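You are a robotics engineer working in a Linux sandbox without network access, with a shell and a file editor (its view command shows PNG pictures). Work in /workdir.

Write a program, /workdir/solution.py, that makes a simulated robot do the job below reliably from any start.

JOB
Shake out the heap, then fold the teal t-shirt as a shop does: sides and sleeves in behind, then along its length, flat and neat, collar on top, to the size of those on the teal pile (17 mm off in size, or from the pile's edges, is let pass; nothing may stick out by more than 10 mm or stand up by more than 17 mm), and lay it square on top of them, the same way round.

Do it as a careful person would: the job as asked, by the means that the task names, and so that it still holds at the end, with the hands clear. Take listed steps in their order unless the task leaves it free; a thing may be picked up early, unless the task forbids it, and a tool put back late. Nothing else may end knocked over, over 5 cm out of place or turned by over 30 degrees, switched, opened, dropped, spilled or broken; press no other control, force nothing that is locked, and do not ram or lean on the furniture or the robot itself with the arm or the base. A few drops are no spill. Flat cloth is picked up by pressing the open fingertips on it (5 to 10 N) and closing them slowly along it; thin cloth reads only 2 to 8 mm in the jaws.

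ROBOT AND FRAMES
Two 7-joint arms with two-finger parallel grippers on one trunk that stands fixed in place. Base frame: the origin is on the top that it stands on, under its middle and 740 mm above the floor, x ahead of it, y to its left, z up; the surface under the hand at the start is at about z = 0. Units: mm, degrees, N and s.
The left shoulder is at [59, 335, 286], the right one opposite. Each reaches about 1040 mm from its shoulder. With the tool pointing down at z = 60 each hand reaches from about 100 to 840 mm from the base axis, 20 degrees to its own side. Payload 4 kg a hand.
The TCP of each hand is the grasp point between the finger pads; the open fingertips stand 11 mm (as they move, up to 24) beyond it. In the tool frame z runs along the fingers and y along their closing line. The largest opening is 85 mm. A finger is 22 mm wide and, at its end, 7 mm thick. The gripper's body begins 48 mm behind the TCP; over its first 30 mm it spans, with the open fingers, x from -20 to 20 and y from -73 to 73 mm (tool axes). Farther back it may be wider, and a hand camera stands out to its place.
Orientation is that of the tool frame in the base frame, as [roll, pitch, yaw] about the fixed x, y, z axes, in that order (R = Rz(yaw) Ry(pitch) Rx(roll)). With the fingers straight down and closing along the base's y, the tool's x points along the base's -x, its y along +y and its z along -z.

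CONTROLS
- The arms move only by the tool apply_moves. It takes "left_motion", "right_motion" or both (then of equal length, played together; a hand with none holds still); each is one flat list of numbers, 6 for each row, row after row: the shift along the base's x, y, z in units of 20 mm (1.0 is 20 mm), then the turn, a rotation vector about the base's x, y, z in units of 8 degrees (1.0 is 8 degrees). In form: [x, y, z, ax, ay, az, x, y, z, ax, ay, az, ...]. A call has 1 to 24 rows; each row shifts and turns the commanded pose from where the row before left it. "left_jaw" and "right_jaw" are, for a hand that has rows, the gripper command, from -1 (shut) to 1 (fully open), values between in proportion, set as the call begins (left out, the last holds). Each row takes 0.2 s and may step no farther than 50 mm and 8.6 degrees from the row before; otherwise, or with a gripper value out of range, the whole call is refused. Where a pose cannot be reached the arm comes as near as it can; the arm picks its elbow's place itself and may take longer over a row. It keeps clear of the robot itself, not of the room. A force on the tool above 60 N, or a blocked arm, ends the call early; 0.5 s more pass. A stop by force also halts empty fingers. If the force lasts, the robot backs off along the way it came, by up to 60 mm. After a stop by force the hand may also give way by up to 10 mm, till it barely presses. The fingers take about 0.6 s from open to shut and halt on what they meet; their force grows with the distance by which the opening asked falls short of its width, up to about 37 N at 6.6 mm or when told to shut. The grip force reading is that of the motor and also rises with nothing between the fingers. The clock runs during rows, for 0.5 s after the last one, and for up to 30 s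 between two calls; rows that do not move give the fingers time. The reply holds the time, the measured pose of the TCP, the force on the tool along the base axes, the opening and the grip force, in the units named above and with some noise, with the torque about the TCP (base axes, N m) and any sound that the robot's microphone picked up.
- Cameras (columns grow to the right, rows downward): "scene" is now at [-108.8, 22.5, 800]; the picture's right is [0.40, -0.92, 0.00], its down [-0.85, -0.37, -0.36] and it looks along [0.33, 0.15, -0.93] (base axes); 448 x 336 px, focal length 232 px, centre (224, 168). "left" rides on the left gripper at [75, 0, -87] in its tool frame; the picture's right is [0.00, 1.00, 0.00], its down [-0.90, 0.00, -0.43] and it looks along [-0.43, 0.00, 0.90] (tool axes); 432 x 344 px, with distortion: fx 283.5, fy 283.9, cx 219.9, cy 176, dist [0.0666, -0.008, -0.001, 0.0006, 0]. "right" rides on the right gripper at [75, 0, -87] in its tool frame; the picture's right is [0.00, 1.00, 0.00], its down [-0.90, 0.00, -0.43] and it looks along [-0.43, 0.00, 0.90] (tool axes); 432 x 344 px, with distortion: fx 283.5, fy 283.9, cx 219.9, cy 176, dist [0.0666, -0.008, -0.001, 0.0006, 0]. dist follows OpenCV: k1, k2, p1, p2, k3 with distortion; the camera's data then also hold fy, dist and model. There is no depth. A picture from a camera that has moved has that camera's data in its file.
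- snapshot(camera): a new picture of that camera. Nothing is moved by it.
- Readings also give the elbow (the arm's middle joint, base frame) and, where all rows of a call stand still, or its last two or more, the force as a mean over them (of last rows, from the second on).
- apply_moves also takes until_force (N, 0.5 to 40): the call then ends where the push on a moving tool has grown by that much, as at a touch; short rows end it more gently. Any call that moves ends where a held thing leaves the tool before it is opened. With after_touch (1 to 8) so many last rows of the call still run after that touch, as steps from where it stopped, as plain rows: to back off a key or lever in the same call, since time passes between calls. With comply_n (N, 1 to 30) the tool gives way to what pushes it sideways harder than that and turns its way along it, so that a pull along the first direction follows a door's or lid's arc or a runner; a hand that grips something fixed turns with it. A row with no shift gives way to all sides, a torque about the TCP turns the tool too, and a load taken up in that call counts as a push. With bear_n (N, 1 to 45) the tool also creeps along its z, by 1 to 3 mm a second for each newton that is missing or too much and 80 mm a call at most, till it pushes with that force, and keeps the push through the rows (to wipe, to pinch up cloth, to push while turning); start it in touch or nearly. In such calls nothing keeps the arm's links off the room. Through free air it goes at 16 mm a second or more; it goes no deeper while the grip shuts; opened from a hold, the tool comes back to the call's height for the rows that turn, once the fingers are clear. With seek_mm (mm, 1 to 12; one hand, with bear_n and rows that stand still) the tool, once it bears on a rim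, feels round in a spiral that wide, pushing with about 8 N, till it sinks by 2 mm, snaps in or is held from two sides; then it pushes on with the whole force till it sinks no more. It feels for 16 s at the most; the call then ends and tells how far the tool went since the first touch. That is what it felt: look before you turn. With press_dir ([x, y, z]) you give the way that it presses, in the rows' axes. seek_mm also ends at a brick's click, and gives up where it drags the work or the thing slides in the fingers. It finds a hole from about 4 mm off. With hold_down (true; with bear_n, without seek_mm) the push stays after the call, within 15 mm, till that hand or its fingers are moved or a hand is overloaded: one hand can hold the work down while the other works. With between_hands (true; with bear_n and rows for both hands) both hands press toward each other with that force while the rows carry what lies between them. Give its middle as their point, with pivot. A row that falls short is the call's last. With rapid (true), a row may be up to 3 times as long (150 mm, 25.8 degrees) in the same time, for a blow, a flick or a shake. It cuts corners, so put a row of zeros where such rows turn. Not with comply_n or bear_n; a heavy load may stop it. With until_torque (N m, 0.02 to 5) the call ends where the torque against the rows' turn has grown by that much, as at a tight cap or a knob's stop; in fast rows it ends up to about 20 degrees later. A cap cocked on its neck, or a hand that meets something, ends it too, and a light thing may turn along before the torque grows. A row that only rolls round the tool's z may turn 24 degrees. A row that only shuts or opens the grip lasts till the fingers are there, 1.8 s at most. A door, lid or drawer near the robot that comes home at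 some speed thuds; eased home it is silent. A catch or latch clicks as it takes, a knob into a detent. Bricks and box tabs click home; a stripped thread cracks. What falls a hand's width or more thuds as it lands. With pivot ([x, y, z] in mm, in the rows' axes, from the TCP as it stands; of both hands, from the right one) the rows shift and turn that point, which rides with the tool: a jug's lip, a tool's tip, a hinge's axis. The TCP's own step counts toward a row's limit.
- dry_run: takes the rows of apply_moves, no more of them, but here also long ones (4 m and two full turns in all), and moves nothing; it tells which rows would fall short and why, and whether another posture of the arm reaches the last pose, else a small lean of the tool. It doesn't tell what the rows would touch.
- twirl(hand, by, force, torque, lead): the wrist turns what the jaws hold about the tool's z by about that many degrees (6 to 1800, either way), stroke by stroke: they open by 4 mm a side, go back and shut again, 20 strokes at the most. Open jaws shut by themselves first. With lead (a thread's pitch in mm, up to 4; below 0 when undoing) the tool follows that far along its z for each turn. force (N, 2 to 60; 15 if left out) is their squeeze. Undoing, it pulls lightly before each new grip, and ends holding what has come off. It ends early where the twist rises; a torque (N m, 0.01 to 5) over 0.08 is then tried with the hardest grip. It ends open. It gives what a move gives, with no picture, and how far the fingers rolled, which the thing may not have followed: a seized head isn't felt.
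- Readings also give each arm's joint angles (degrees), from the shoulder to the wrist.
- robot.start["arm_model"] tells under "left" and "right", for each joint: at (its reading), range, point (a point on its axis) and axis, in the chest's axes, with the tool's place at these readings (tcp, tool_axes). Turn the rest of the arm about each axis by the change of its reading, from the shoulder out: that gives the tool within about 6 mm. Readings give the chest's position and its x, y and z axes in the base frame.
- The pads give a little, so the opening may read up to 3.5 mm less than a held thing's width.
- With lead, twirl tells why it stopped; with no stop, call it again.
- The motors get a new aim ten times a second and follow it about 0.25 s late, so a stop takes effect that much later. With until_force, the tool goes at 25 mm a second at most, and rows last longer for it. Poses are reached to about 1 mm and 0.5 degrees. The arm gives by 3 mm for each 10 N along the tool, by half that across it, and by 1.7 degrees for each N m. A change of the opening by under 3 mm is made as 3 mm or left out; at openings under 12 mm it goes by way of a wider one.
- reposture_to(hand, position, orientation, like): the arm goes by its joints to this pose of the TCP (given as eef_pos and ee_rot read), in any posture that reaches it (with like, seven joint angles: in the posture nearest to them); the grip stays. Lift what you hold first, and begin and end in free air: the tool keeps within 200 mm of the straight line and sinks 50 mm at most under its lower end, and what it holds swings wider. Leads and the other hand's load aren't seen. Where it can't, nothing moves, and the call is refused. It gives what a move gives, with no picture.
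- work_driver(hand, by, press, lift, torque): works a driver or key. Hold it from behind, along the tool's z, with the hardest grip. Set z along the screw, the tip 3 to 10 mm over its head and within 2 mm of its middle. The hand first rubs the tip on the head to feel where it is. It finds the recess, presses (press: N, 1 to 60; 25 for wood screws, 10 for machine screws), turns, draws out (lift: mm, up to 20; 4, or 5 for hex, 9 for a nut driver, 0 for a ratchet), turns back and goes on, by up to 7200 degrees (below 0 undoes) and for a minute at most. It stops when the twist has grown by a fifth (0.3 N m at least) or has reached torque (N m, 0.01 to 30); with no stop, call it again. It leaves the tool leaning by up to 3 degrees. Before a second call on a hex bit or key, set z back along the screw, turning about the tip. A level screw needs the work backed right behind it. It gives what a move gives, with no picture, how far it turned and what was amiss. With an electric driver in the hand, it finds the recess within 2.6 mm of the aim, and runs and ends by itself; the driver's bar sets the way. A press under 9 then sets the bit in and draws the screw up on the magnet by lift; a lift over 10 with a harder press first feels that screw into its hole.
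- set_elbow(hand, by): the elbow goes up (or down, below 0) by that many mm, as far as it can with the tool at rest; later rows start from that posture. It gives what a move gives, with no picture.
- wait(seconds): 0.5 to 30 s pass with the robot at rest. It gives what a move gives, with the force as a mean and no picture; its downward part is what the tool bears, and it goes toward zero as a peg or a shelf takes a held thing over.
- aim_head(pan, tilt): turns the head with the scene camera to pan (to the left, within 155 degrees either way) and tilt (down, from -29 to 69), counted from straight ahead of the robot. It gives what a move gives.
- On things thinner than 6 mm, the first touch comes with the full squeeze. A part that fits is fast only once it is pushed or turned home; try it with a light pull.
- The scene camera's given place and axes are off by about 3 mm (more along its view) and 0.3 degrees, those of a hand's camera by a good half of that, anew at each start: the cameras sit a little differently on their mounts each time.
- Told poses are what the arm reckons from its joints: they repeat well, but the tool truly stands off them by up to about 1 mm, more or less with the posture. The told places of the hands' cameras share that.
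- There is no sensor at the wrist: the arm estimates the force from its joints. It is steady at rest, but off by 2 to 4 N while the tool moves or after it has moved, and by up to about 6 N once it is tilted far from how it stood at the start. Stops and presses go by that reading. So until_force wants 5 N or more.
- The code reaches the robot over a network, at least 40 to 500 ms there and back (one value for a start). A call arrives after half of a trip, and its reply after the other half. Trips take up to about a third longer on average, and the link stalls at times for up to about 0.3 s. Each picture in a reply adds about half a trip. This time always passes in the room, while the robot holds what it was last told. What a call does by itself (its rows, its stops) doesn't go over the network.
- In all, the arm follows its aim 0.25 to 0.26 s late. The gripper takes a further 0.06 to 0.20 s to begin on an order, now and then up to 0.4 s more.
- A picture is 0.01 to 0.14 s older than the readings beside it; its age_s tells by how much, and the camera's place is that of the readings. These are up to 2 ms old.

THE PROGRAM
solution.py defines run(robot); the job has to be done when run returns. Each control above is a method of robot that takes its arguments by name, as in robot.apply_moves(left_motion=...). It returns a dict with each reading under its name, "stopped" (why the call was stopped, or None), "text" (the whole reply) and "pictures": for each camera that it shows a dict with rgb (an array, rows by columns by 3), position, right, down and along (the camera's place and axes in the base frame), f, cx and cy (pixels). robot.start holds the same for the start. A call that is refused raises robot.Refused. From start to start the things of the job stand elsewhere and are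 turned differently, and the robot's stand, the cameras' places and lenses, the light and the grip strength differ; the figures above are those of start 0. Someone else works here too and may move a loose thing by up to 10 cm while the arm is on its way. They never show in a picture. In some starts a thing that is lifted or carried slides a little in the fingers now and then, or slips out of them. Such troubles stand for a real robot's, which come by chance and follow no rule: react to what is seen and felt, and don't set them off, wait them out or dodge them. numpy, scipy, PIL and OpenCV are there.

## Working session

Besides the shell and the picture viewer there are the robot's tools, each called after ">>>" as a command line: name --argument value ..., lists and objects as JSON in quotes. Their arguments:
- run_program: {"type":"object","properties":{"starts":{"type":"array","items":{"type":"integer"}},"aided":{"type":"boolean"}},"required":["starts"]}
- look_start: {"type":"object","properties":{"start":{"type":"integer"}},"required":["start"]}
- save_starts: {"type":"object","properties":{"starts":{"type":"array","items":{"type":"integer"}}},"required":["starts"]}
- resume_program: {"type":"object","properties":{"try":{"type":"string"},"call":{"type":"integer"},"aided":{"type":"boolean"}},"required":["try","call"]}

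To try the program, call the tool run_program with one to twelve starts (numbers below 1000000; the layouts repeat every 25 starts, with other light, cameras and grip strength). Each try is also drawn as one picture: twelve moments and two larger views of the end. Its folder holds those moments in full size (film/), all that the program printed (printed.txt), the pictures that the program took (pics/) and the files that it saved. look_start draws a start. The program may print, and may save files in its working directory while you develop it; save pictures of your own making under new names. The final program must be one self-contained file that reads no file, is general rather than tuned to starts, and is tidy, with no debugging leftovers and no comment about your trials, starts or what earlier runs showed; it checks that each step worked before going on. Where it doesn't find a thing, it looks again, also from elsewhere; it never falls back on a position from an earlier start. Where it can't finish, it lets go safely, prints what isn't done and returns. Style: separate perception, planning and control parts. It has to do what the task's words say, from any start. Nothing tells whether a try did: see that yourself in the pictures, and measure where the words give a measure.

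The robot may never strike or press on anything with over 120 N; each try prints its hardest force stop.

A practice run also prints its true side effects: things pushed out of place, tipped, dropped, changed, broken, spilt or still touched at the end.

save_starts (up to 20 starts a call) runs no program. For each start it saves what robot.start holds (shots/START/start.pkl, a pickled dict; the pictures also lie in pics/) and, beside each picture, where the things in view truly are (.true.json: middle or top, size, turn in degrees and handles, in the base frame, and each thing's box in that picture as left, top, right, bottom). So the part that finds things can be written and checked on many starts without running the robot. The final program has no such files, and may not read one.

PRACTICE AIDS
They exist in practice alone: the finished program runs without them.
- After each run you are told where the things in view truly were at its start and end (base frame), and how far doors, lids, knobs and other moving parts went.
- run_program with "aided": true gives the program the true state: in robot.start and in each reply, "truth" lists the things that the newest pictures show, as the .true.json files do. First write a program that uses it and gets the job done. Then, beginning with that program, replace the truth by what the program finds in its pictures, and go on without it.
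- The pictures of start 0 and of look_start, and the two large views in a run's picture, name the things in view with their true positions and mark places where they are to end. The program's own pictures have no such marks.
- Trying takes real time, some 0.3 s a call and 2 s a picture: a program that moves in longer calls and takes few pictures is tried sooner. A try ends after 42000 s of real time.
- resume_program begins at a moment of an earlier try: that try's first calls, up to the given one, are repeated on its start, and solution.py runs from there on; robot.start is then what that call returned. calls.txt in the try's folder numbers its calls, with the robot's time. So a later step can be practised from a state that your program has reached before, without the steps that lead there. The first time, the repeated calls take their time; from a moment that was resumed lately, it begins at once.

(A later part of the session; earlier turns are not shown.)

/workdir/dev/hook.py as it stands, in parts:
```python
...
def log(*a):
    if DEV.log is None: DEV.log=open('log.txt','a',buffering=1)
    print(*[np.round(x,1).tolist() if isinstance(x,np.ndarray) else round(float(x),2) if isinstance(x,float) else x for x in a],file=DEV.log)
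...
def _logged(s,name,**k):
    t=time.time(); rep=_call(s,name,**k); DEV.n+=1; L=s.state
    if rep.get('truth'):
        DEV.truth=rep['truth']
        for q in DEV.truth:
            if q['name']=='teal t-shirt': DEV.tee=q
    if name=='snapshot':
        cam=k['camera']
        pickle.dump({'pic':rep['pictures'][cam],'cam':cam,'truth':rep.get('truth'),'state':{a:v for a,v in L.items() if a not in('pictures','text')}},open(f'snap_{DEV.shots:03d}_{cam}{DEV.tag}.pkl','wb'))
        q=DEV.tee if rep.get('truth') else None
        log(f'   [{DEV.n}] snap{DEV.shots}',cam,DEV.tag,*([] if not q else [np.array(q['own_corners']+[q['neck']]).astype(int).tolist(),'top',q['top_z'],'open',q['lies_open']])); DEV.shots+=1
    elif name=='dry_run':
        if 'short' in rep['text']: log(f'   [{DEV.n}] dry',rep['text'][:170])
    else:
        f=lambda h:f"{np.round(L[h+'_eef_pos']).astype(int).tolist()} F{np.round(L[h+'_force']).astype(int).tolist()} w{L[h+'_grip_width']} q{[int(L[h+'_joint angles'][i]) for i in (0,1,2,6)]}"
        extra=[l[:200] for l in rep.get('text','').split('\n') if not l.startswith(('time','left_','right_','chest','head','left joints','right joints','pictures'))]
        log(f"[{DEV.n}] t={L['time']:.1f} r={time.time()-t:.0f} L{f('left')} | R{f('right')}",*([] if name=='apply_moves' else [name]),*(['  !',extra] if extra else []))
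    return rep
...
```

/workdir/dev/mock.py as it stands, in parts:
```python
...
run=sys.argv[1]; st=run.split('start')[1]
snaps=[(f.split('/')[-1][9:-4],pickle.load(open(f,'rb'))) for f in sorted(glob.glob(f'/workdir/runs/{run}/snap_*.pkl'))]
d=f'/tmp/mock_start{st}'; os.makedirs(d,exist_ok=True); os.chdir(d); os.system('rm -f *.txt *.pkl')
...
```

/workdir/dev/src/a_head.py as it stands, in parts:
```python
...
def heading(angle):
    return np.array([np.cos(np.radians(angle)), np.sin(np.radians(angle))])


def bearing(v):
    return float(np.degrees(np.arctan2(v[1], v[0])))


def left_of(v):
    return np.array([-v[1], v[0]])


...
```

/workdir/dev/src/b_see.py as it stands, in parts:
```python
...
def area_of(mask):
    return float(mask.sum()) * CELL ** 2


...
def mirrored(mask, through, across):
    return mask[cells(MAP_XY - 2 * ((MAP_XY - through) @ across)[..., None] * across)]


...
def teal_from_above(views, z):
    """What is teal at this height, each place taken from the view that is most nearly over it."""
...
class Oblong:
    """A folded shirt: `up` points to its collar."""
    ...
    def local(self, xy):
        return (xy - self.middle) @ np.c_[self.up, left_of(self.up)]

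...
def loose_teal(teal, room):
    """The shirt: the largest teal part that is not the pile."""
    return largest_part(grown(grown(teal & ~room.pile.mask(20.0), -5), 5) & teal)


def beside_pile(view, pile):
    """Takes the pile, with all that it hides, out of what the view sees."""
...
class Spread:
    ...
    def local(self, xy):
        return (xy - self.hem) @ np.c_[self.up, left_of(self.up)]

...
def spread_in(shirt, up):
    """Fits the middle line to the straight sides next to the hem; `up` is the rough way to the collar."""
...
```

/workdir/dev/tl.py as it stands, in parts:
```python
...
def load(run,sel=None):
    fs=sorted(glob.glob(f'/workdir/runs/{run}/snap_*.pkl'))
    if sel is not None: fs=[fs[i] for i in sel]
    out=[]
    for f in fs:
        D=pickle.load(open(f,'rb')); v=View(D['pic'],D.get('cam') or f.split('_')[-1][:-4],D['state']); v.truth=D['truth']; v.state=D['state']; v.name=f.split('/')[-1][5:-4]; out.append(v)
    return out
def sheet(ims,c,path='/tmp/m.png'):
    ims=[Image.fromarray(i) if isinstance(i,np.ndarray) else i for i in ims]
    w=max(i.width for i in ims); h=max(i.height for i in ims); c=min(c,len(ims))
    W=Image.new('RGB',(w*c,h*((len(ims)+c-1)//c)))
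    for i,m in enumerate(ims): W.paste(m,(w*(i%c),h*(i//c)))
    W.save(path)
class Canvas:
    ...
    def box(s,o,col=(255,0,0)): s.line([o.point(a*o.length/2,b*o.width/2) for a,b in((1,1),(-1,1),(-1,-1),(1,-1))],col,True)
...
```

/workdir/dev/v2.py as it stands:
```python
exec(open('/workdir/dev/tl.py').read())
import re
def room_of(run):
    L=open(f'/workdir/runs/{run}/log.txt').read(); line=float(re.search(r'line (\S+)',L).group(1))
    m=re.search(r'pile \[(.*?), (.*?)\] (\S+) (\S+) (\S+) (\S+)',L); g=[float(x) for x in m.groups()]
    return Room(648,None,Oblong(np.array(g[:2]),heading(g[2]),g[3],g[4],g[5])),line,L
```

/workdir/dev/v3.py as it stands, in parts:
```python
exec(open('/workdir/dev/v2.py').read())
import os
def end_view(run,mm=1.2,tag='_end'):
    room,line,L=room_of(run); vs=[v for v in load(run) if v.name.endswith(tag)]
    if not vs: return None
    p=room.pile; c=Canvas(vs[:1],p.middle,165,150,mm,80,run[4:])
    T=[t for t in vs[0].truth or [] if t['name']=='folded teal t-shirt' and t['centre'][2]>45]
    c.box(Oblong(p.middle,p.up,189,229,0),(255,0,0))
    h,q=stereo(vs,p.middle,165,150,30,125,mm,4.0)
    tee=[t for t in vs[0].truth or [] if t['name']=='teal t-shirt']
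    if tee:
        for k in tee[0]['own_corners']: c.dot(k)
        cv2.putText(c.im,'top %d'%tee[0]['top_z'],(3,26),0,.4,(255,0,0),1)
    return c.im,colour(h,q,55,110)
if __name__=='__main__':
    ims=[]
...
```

```bash
cd /workdir; cat > dev/w1.py <<'E'
"""End views against the true pile: python3 dev/w1.py RUNNO [starts]"""
exec(open('/workdir/dev/v2.py').read())
import os
TRUE=pickle.load(open('/workdir/dev/truepiles.pkl','rb')) if os.path.exists('/workdir/dev/truepiles.pkl') else {}
def runs_of(args):
    return [f'{args[0]}_start{s}' for s in args[1:]] or sorted([r.split('/')[-1] for r in glob.glob(f'/workdir/runs/{args[0]}_start*')],key=lambda r:int(r.split('start')[1]))
def tagged(run,tag,last=None):
    fs=sorted(glob.glob(f'/workdir/runs/{run}/snap_*.pkl')); sel=[i for i,f in enumerate(fs) if f.endswith(tag+'.pkl')]
    return load(run,sel[-last:] if last else sel)
def true_pile(run):
    k=int(run.split('start')[1])%25
    if k not in TRUE:
        for f in sorted(glob.glob(f'/workdir/runs/{run}/snap_*.pkl'))[:8]:
            for t in pickle.load(open(f,'rb'))['truth'] or []:
                if t['name']=='folded teal t-shirt' and t['centre'][2]>45: TRUE[k]=(t['centre'][0],t['centre'][1],t['yaw']+90)
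        pickle.dump(TRUE,open('/workdir/dev/truepiles.pkl','wb'))
    if k not in TRUE: p=room_of(run)[0].pile; return Oblong(p.middle,p.up,189,229,62)
    x,y,a=TRUE[k]; return Oblong(np.array([x,y],float),heading(a),189,229,62)
def upright(vs,P,mm,z,label):
    c=Canvas(vs,P.middle,200,200,mm,z); c.box(P,(255,0,0)); n=c.im.shape[0]
    im=cv2.warpAffine(c.im,cv2.getRotationMatrix2D((n/2,n/2),-bearing(P.up),1),(n,n)); a,b=int(50/mm),int(70/mm)
    im=im[a:-a,b:-b].copy(); cv2.putText(im,label,(3,12),0,.45,(255,0,0),1); return im
if __name__=='__main__':
    ims=[]
    for run in runs_of(sys.argv[1:]):
        vs=tagged(run,'_pat',4)
        if not vs: print(run,'no end'); continue
        P=true_pile(run); L=open(f'/workdir/runs/{run}/log.txt').read()
        t=[t for t in vs[0].truth or [] if t['name']=='teal t-shirt']; s=''
        if t:
            t=t[0]; f=lambda k:'%d,%d'%tuple(P.local(np.array(k[:2]))); s='z%d c %s n %s box %s hem %s'%(t['top_z'],f(t['centre']),f(t['neck']),' '.join(map(f,t['corners'])),' '.join(map(f,t['own_corners'][:2])))
        g=lambda p:(re.findall(p,L) or ['-'])[-1]
        print(run[9:],s,'| fold',g(r'folded \[.*?\] \S+ (\S+ \S+)'),'w',g(r'pinched .* (\[[\d.]+, [\d.]+\])\n'),'felt',g(r'felt (\S+)'),'over',g(r'hangs over (\S+)\n'))
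        ims.append(upright(vs[:1],P,1.2,80,run[9:]))
    sheet(ims,6)
E
python3 dev/w1.py 018
```

```text
25 z92 c -11,0 n 121,5 box -111,-91 117,-90 118,93 -125,82 hem 15,113 33,-54 | fold 193.0 232.0 w [5.5, 7.2] felt 24.0 over 14.55
26 z93 c -17,1 n 109,15 box -108,-90 112,-62 93,104 -117,83 hem 67,50 47,-30 | fold 187.0 223.5 w [8.0, 7.6] felt 28.0 over 13.74
28 z94 c -12,6 n 118,15 box -99,-88 117,-72 101,102 -111,92 hem 64,68 54,-24 | fold 190.0 222.0 w [7.5, 7.5] felt 24.0 over 13.45
29 z91 c -14,0 n 103,19 box 97,-77 90,98 -104,93 -112,-86 hem 88,22 73,-57 | fold 193.0 217.0 w [8.4, 7.6] felt 24.0 over 6.18
30 z91 c -19,0 n 119,-4 box -117,-84 111,-94 106,83 -128,83 hem 21,35 45,-40 | fold 188.0 230.0 w [7.7, 6.8] felt 28.0 over 17.57
31 z92 c -21,3 n 112,3 box -125,-77 129,-48 96,103 -119,86 hem 48,54 47,-60 | fold 192.0 226.0 w [8.3, 7.7] felt 28.0 over 17.07
32 z96 c -19,8 n 112,32 box 111,-77 98,106 -135,80 -109,-87 hem 27,47 62,-58 | fold 195.0 230.5 w [8.3, 8.3] felt 20.0 over 14.73
33 z97 c -17,-5 n 121,0 box 114,-80 108,86 -114,80 -119,-89 hem 42,15 25,-52 | fold 192.0 233.0 w [7.2, 8.3] felt 24.0 over 13.6
35 z96 c -10,-1 n 121,-1 box 107,-99 120,75 -109,82 -114,-83 hem 43,47 47,-50 | fold 186.0 229.0 w [7.5, 6.4] felt 24.0 over 11.28
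018_start37 no end
38 z96 c -32,1 n 103,-14 box -142,-68 89,-90 95,87 -117,94 hem 44,32 2,-42 | fold 192.0 232.0 w [7.2, 7.6] felt 30.0 over 36.87
39 z99 c -10,0 n 125,8 box -103,-91 121,-70 97,101 -109,86 hem 44,33 36,-15 | fold 183.0 220.0 w [6.6, 8.2] felt 28.0 over 22.47
```

View /tmp/m.png

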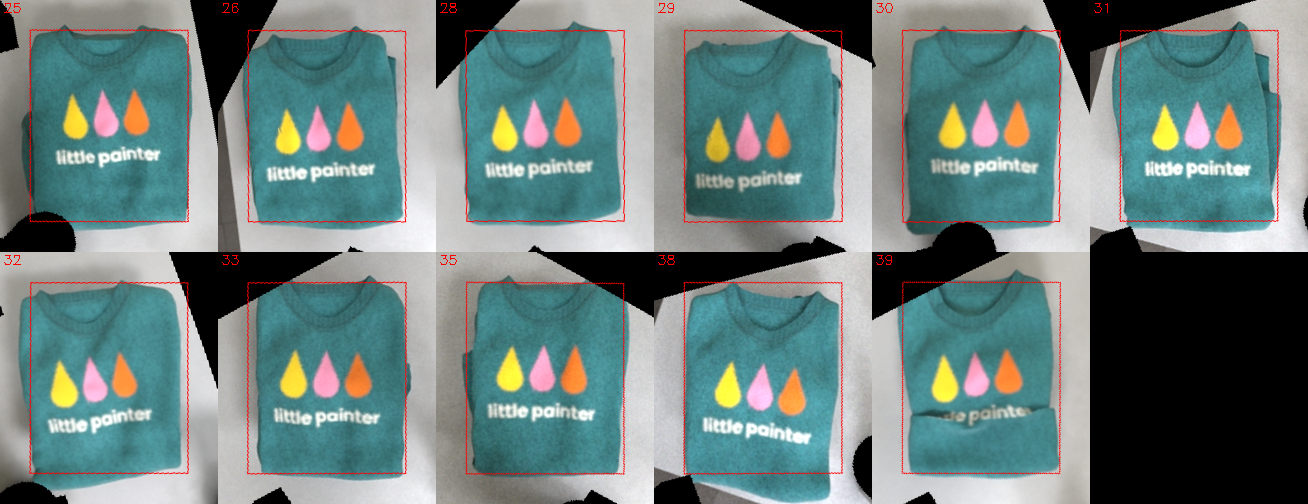

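```bash
cd /workdir; cat > dev/lg.sh <<'E'
#!/bin/bash
# lg.sh RUN PATTERN N : log lines from the last match on
n=$(grep -n "$2" /workdir/runs/$1/log.txt | tail -1 | cut -d: -f1)
tail -n +$n /workdir/runs/$1/log.txt | grep -v snap | sed -E 's/ r=[0-9]+//; s/hand out of reach, approached as far as the arm can: //; s/, /,/g; s/ q\[[^]]*\]//g; s/\.0\b//g' | head -${3:-20} | cut -c1-${4:-200}
E
chmod +x dev/lg.sh; dev/lg.sh 018_start38 ^laying 16; echo; dev/lg.sh 018_start39 ^laying 16; echo; grep -v "^\[\|snap" runs/018_start37/log.txt | cut -c1-150 | head -40
```

```text
laying [-82,72] [-88,-63.5] [21.3,587.6,110.2,289.4,0,0] [73.2,451.6,110.2,-70.6,-54,27]
[159] t=344.2 L[379,140,221] F[-1,1,1] w50 | R[389,0,222] F[3,0,0] w50.4
[160] t=348.1 L[380,141,221] F[0,0,1] w50 | R[389,0,223] F[2,1,0] w50.4 reposture_to
[163] t=349.4 L[379,141,110] F[0,0,2] w50 | R[389,0,114] F[1,-1,1] w50.4
[164] t=350.6 L[379,141,30] F[0,2,2] w50 | R[388,0,32] F[0,2,1] w50.4
[165] t=351.4 L[378,141,27] F[-2,4,14] w51.2 | R[389,1,28] F[-1,0,11] w50.8
[166] t=352.2 L[378,141,27] F[-2,3,12] w50.8 | R[390,1,28] F[-1,0,12] w50.8
[167] t=354.1 L[380,139,31] F[-4,0,20] w7.2 | R[390,2,32] F[-2,0,17] w7.6
pinched [379,140.5,20.6,271.9,0,-0] [389.5,0.3,23,-88.1,-0.6,18] [7.2,7.6]
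[168] t=360.3 L[417,509,316] F[0,2,1] w6.4 | R[447,368,317] F[0,1,-1] w6.8
[169] t=363.2 L[256,670,316] F[-1,0,0] w6.4 | R[294,530,316] F[-1,0,-1] w6.8
[170] t=368.4 L[20,587,111] F[0,2,1] w6.4 | R[73,452,110] F[0,2,2] w6.4
[171] t=369.7 L[20,587,111] F[-1,3,0] w34.4 | R[73,452,110] F[0,0,1] w34.4
[172] t=371.2 L[13,585,152] F[-2,2,1] w34.4 | R[72,451,118] F[1,0,3] w34.4   ! ["right row 1 (row 1: the arm would meet the robot's body; short by 33 mm and 3 degrees)"]
[173] t=372.9 L[78,608,282] F[-1,2,0] w34.4 | R[129,472,281] F[-1,2,0] w34.4
[174] t=376.9 L[436,192,315] F[-2,3,1] w34.4 | R[448,52,317] F[1,0,-1] w34.4

laying [-81,64.5] [-81,-59.2] [123.5,601.9,105.6,301.6,0,0] [190,489.3,105.6,-58.4,-6,27]
[155] t=367.7 L[383,192,220] F[0,0,1] w50.3 | R[389,62,223] F[2,0,-2] w49.9
[156] t=370.6 L[384,192,221] F[0,1,1] w50.3 | R[389,62,223] F[2,0,-2] w49.9 reposture_to
[159] t=372.6 L[384,192,112] F[-2,0,2] w50.3 | R[390,62,114] F[1,1,-2] w49.9
[160] t=374.2 L[384,192,30] F[-1,0,7] w50.3 | R[390,62,32] F[0,1,-1] w49.9
[161] t=375.2 L[384,192,31] F[-1,0,7] w50.3 | R[390,63,29] F[-2,0,9] w50.7
[162] t=377.4 L[384,192,33] F[-2,0,9] w6.6 | R[390,64,32] F[-2,0,12] w8.2
pinched [383.7,192.3,21.2,272.8,0.1,-3] [390.1,62.1,23.2,-87.2,-1,21] [6.6,8.2]
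[163] t=383.7 L[432,471,305] F[-1,0,4] w5.9 | R[471,349,306] F[3,0,-4] w6.2
[164] t=386.4 L[382,636,298] F[0,-1,2] w5.9 | R[440,519,299] F[1,0,-5] w6.2
[165] t=391.5 L[124,600,106] F[2,-2,2] w5.9 | R[190,488,105] F[1,1,-2] w6.2
[166] t=393.8 L[123,601,106] F[0,-1,0] w33.9 | R[190,489,106] F[2,1,-3] w34.3
[167] t=396 L[174,633,276] F[0,0,2] w33.9 | R[241,521,277] F[3,1,-4] w34.3
[168] t=400.1 L[448,231,315] F[-2,0,3] w33.9 | R[458,101,317] F[2,1,-3] w34.3
[169] t=402.5 L[448,232,315] F[0,1,2] w33.9 | R[339,-519,380] F[0,1,-1] w34.3
[170] t=405.9 L[448,232,314] F[0,1,2] w33.9 | R[340,-519,380] F[0,1,-1] w34.3 reposture_to

onpile [288.2, 313.9] -11.5 180.0 221.0 55.68
pile [288.2, 313.9] -11.5 180.0 221.0 55.68 wall 640.0 line -20.0
pinched [101.9, 157.1, 23.4, 91.1, -0.3, 15.0] [189.5, -8.7, 22.3, -162.0, -5.7, -1.9] [7.2, 3.5]
span 399.2
flat no 285.91
pinched [399.1, 140.4, 23.3, 280.8, 0.0, -0.0] [446.5, -109.0, 23.3, -259.2, -0.0, 0.0] [4.5, 2.9]
flat no 301.65
pinched [546.4, 123.9, 23.3, 270.2, 0.0, -0.0] [547.5, -145.8, 23.3, -269.8, -0.0, 0.0] [4.8, 3.5]
flat no 298.51
pinched [550.7, 113.8, 23.3, 271.7, 0.0, -0.0] [558.7, -152.6, 23.3, -268.3, -0.0, 0.0] [4.5, 3.5]
flat no 290.55
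pinched [548.9, 107.2, 23.3, 270.4, 0.0, -0.0] [550.7, -151.4, 23.3, -269.6, -0.0, 0.0] [4.8, 4.0]
flat no 300.22
pinched [556.9, 110.2, 23.3, 267.2, -0.0, -0.0] [544.1, -157.8, 23.3, -272.8, 0.0, 0.0] [4.8, 4.0]
flat no 306.4
pinched [555.3, 113.0, 23.3, 267.1, -0.0, -0.0] [541.4, -161.0, 23.3, -272.9, 0.0, 0.0] [4.5, 3.5]
LETGO
pinched [243.4, 130.0, 21.3, 219.3, -0.0, -0.0] [548.6, -148.6, 21.3, -124.5, -0.0, -0.0] [3.5, 4.8]
span 435.0
flat no 315.42
pinched [300.0, 174.1, 23.3, 297.2, 0.0, -0.0] [429.4, -78.1, 23.3, -242.8, -0.0, 0.0] [4.5, 2.4]
Traceback (most recent call last):
  File "solution.py", line 1419, in run
    try: (main if 'main' in globals() else _run)(robot)
         ~~~~~~~~~~~~~~~~~~~~~~~~~~~~~~~~~~~~~~~^^^^^^^
  File "solution.py", line 1347, in run
    job.do()
    ~~~~~~^^
  File "solution.py", line 1037, in do
    flat = self.spread()
  File "solution.py", line 1206, in spread
    flat = flat_in(self.shirt)
  File "solution.py", line 1389, in g
    try: r=f(*a,**k)
           ~^^^^^^^^
  File "solution.py", line 534, in flat_in
    flat = spread_in(shirt, (-1.0, 0.0))
  File "solution.py", line 522, in spread_in
    left, right = flat.edge(1, hem + 40, hem + 220), flat.edge(-1, hem + 40, hem + 220)
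                  ~~~~~~~~~^^^^^^^^^^^^^^^^^^^^^^^^
```

```bash
cd /workdir; cat > dev/w2.py <<'E'
"""Work views: python3 dev/w2.py RUNNO tags starts..."""
exec(open('/workdir/dev/w1.py').read().split("if __name__")[0])
ims=[]; tags=sys.argv[2].split(','); n=0
for run in runs_of(sys.argv[1:2]+sys.argv[3:]):
    room,line,L=room_of(run); fs=sorted(glob.glob(f'/workdir/runs/{run}/snap_*.pkl'))
    sel=[i for i,f in enumerate(fs) if f[:-4].split('_')[-1] in tags and 'left' in f and i+1<len(fs) and 'right' in fs[i+1]]
    for i in sel:
        vs=load(run,[i,i+1]); tag=vs[0].name.split('_')[-1]; small=tag.startswith('fold')
        if all(t.startswith('fold') for t in tags): c=Canvas(vs,(285,line),150,130,1.2,20,run[9:]+tag)
        elif all(t.startswith(('fold','side')) and t!='side1' for t in tags): c=Canvas(vs,(375,line),240,135,1.7,10,run[9:]+tag)
        else: c=Canvas(vs,(365,line),275,275,2.4,5,run[9:]+tag)
        for t in vs[0].truth or []:
            if t['name']=='teal t-shirt':
                for k in t['own_corners'][2:]: c.dot(k,(255,255,0))
                for k in t['own_corners'][:2]: c.dot(k,(0,0,255))
        ims.append(c.im)
sheet(ims,int(os.environ.get('C',1500//ims[0].shape[1])))
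E
python3 dev/w2.py 018 lay1,lay2 37
```

```text
(no output)
```

View /tmp/m.png

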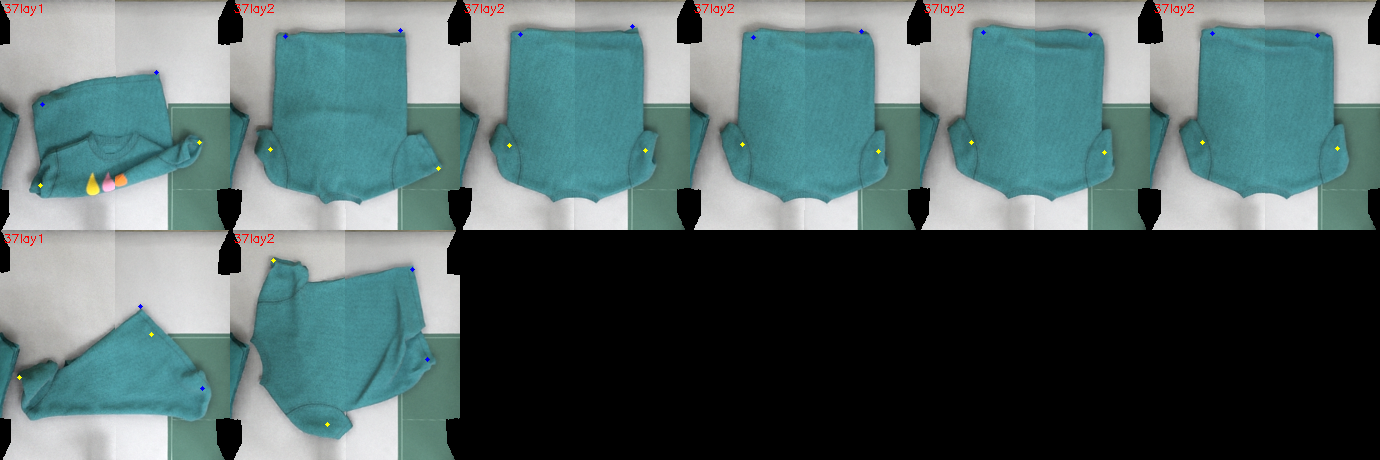

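```bash
cd /workdir; cat > /tmp/t6.py <<'E'
exec(open('/workdir/dev/w1.py').read().split("if __name__")[0])
for run in runs_of(sys.argv[1:]):
    room,line,L=room_of(run); V=tagged(run,'lay2'); o=[run[9:]]
    for i in range(0,len(V),2):
        vs=V[i:i+2]; teal,_=teal_from_above([beside_pile(v,room.pile) for v in vs],4.); sh=loose_teal(teal,room)
        try: f=spread_in(sh,(-1,0))
        except Exception as e: continue
        o.append('L%.0f h%.0f b%.3f sym%.3f fill%.3f A%.0f |'%(f.length,f.half,f.length/2/f.half,(mirrored(sh,f.hem,left_of(f.up))&sh).sum()/sh.sum(),area_of(sh)/(2*f.half*f.length),area_of(sh)/1000))
    print(*o,re.search(r'wall (\S+)',L).group(1))
E
python3 /tmp/t6.py 018; C=8 python3 dev/w2.py 018 sidepat,fold,foldpat 25 31 33 35 39
```

```text
25 L422 h159 b1.327 sym0.987 fill1.006 A135 | 646.0
26 L417 h159 b1.312 sym0.972 fill1.008 A134 | 650.0
28 L433 h157 b1.378 sym0.984 fill1.012 A138 | 650.0
29 L424 h160 b1.325 sym0.973 fill0.989 A134 | 644.0
30 L420 h156 b1.345 sym0.966 fill0.992 A130 | 646.0
31 L439 h161 b1.360 sym0.975 fill1.010 A143 | 650.0
32 L429 h162 b1.323 sym0.981 fill1.000 A140 | 644.0
33 L423 h160 b1.322 sym0.976 fill1.008 A136 | 644.0
35 L427 h160 b1.333 sym0.981 fill1.009 A138 | 648.0
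37 L409 h159 b1.289 sym0.956 fill1.043 A136 | L408 h161 b1.266 sym0.981 fill1.015 A134 | L407 h162 b1.256 sym0.980 fill1.013 A134 | L406 h161 b1.265 sym0.977 fill1.021 A133 | L404 h162 b1.245 sym0.975 fill1.013 A132 | 640.0
38 L413 h158 b1.308 sym0.975 fill1.023 A134 | 648.0
39 L413 h155 b1.331 sym0.972 fill1.031 A132 | 648.0
numpy/_core/fromnumeric.py:3860: RuntimeWarning: Mean of empty slice.
  return _methods._mean(a, axis=axis, dtype=dtype,
numpy/_core/_methods.py:144: RuntimeWarning: invalid value encountered in scalar divide
  ret = ret.dtype.type(ret / rcount)
```

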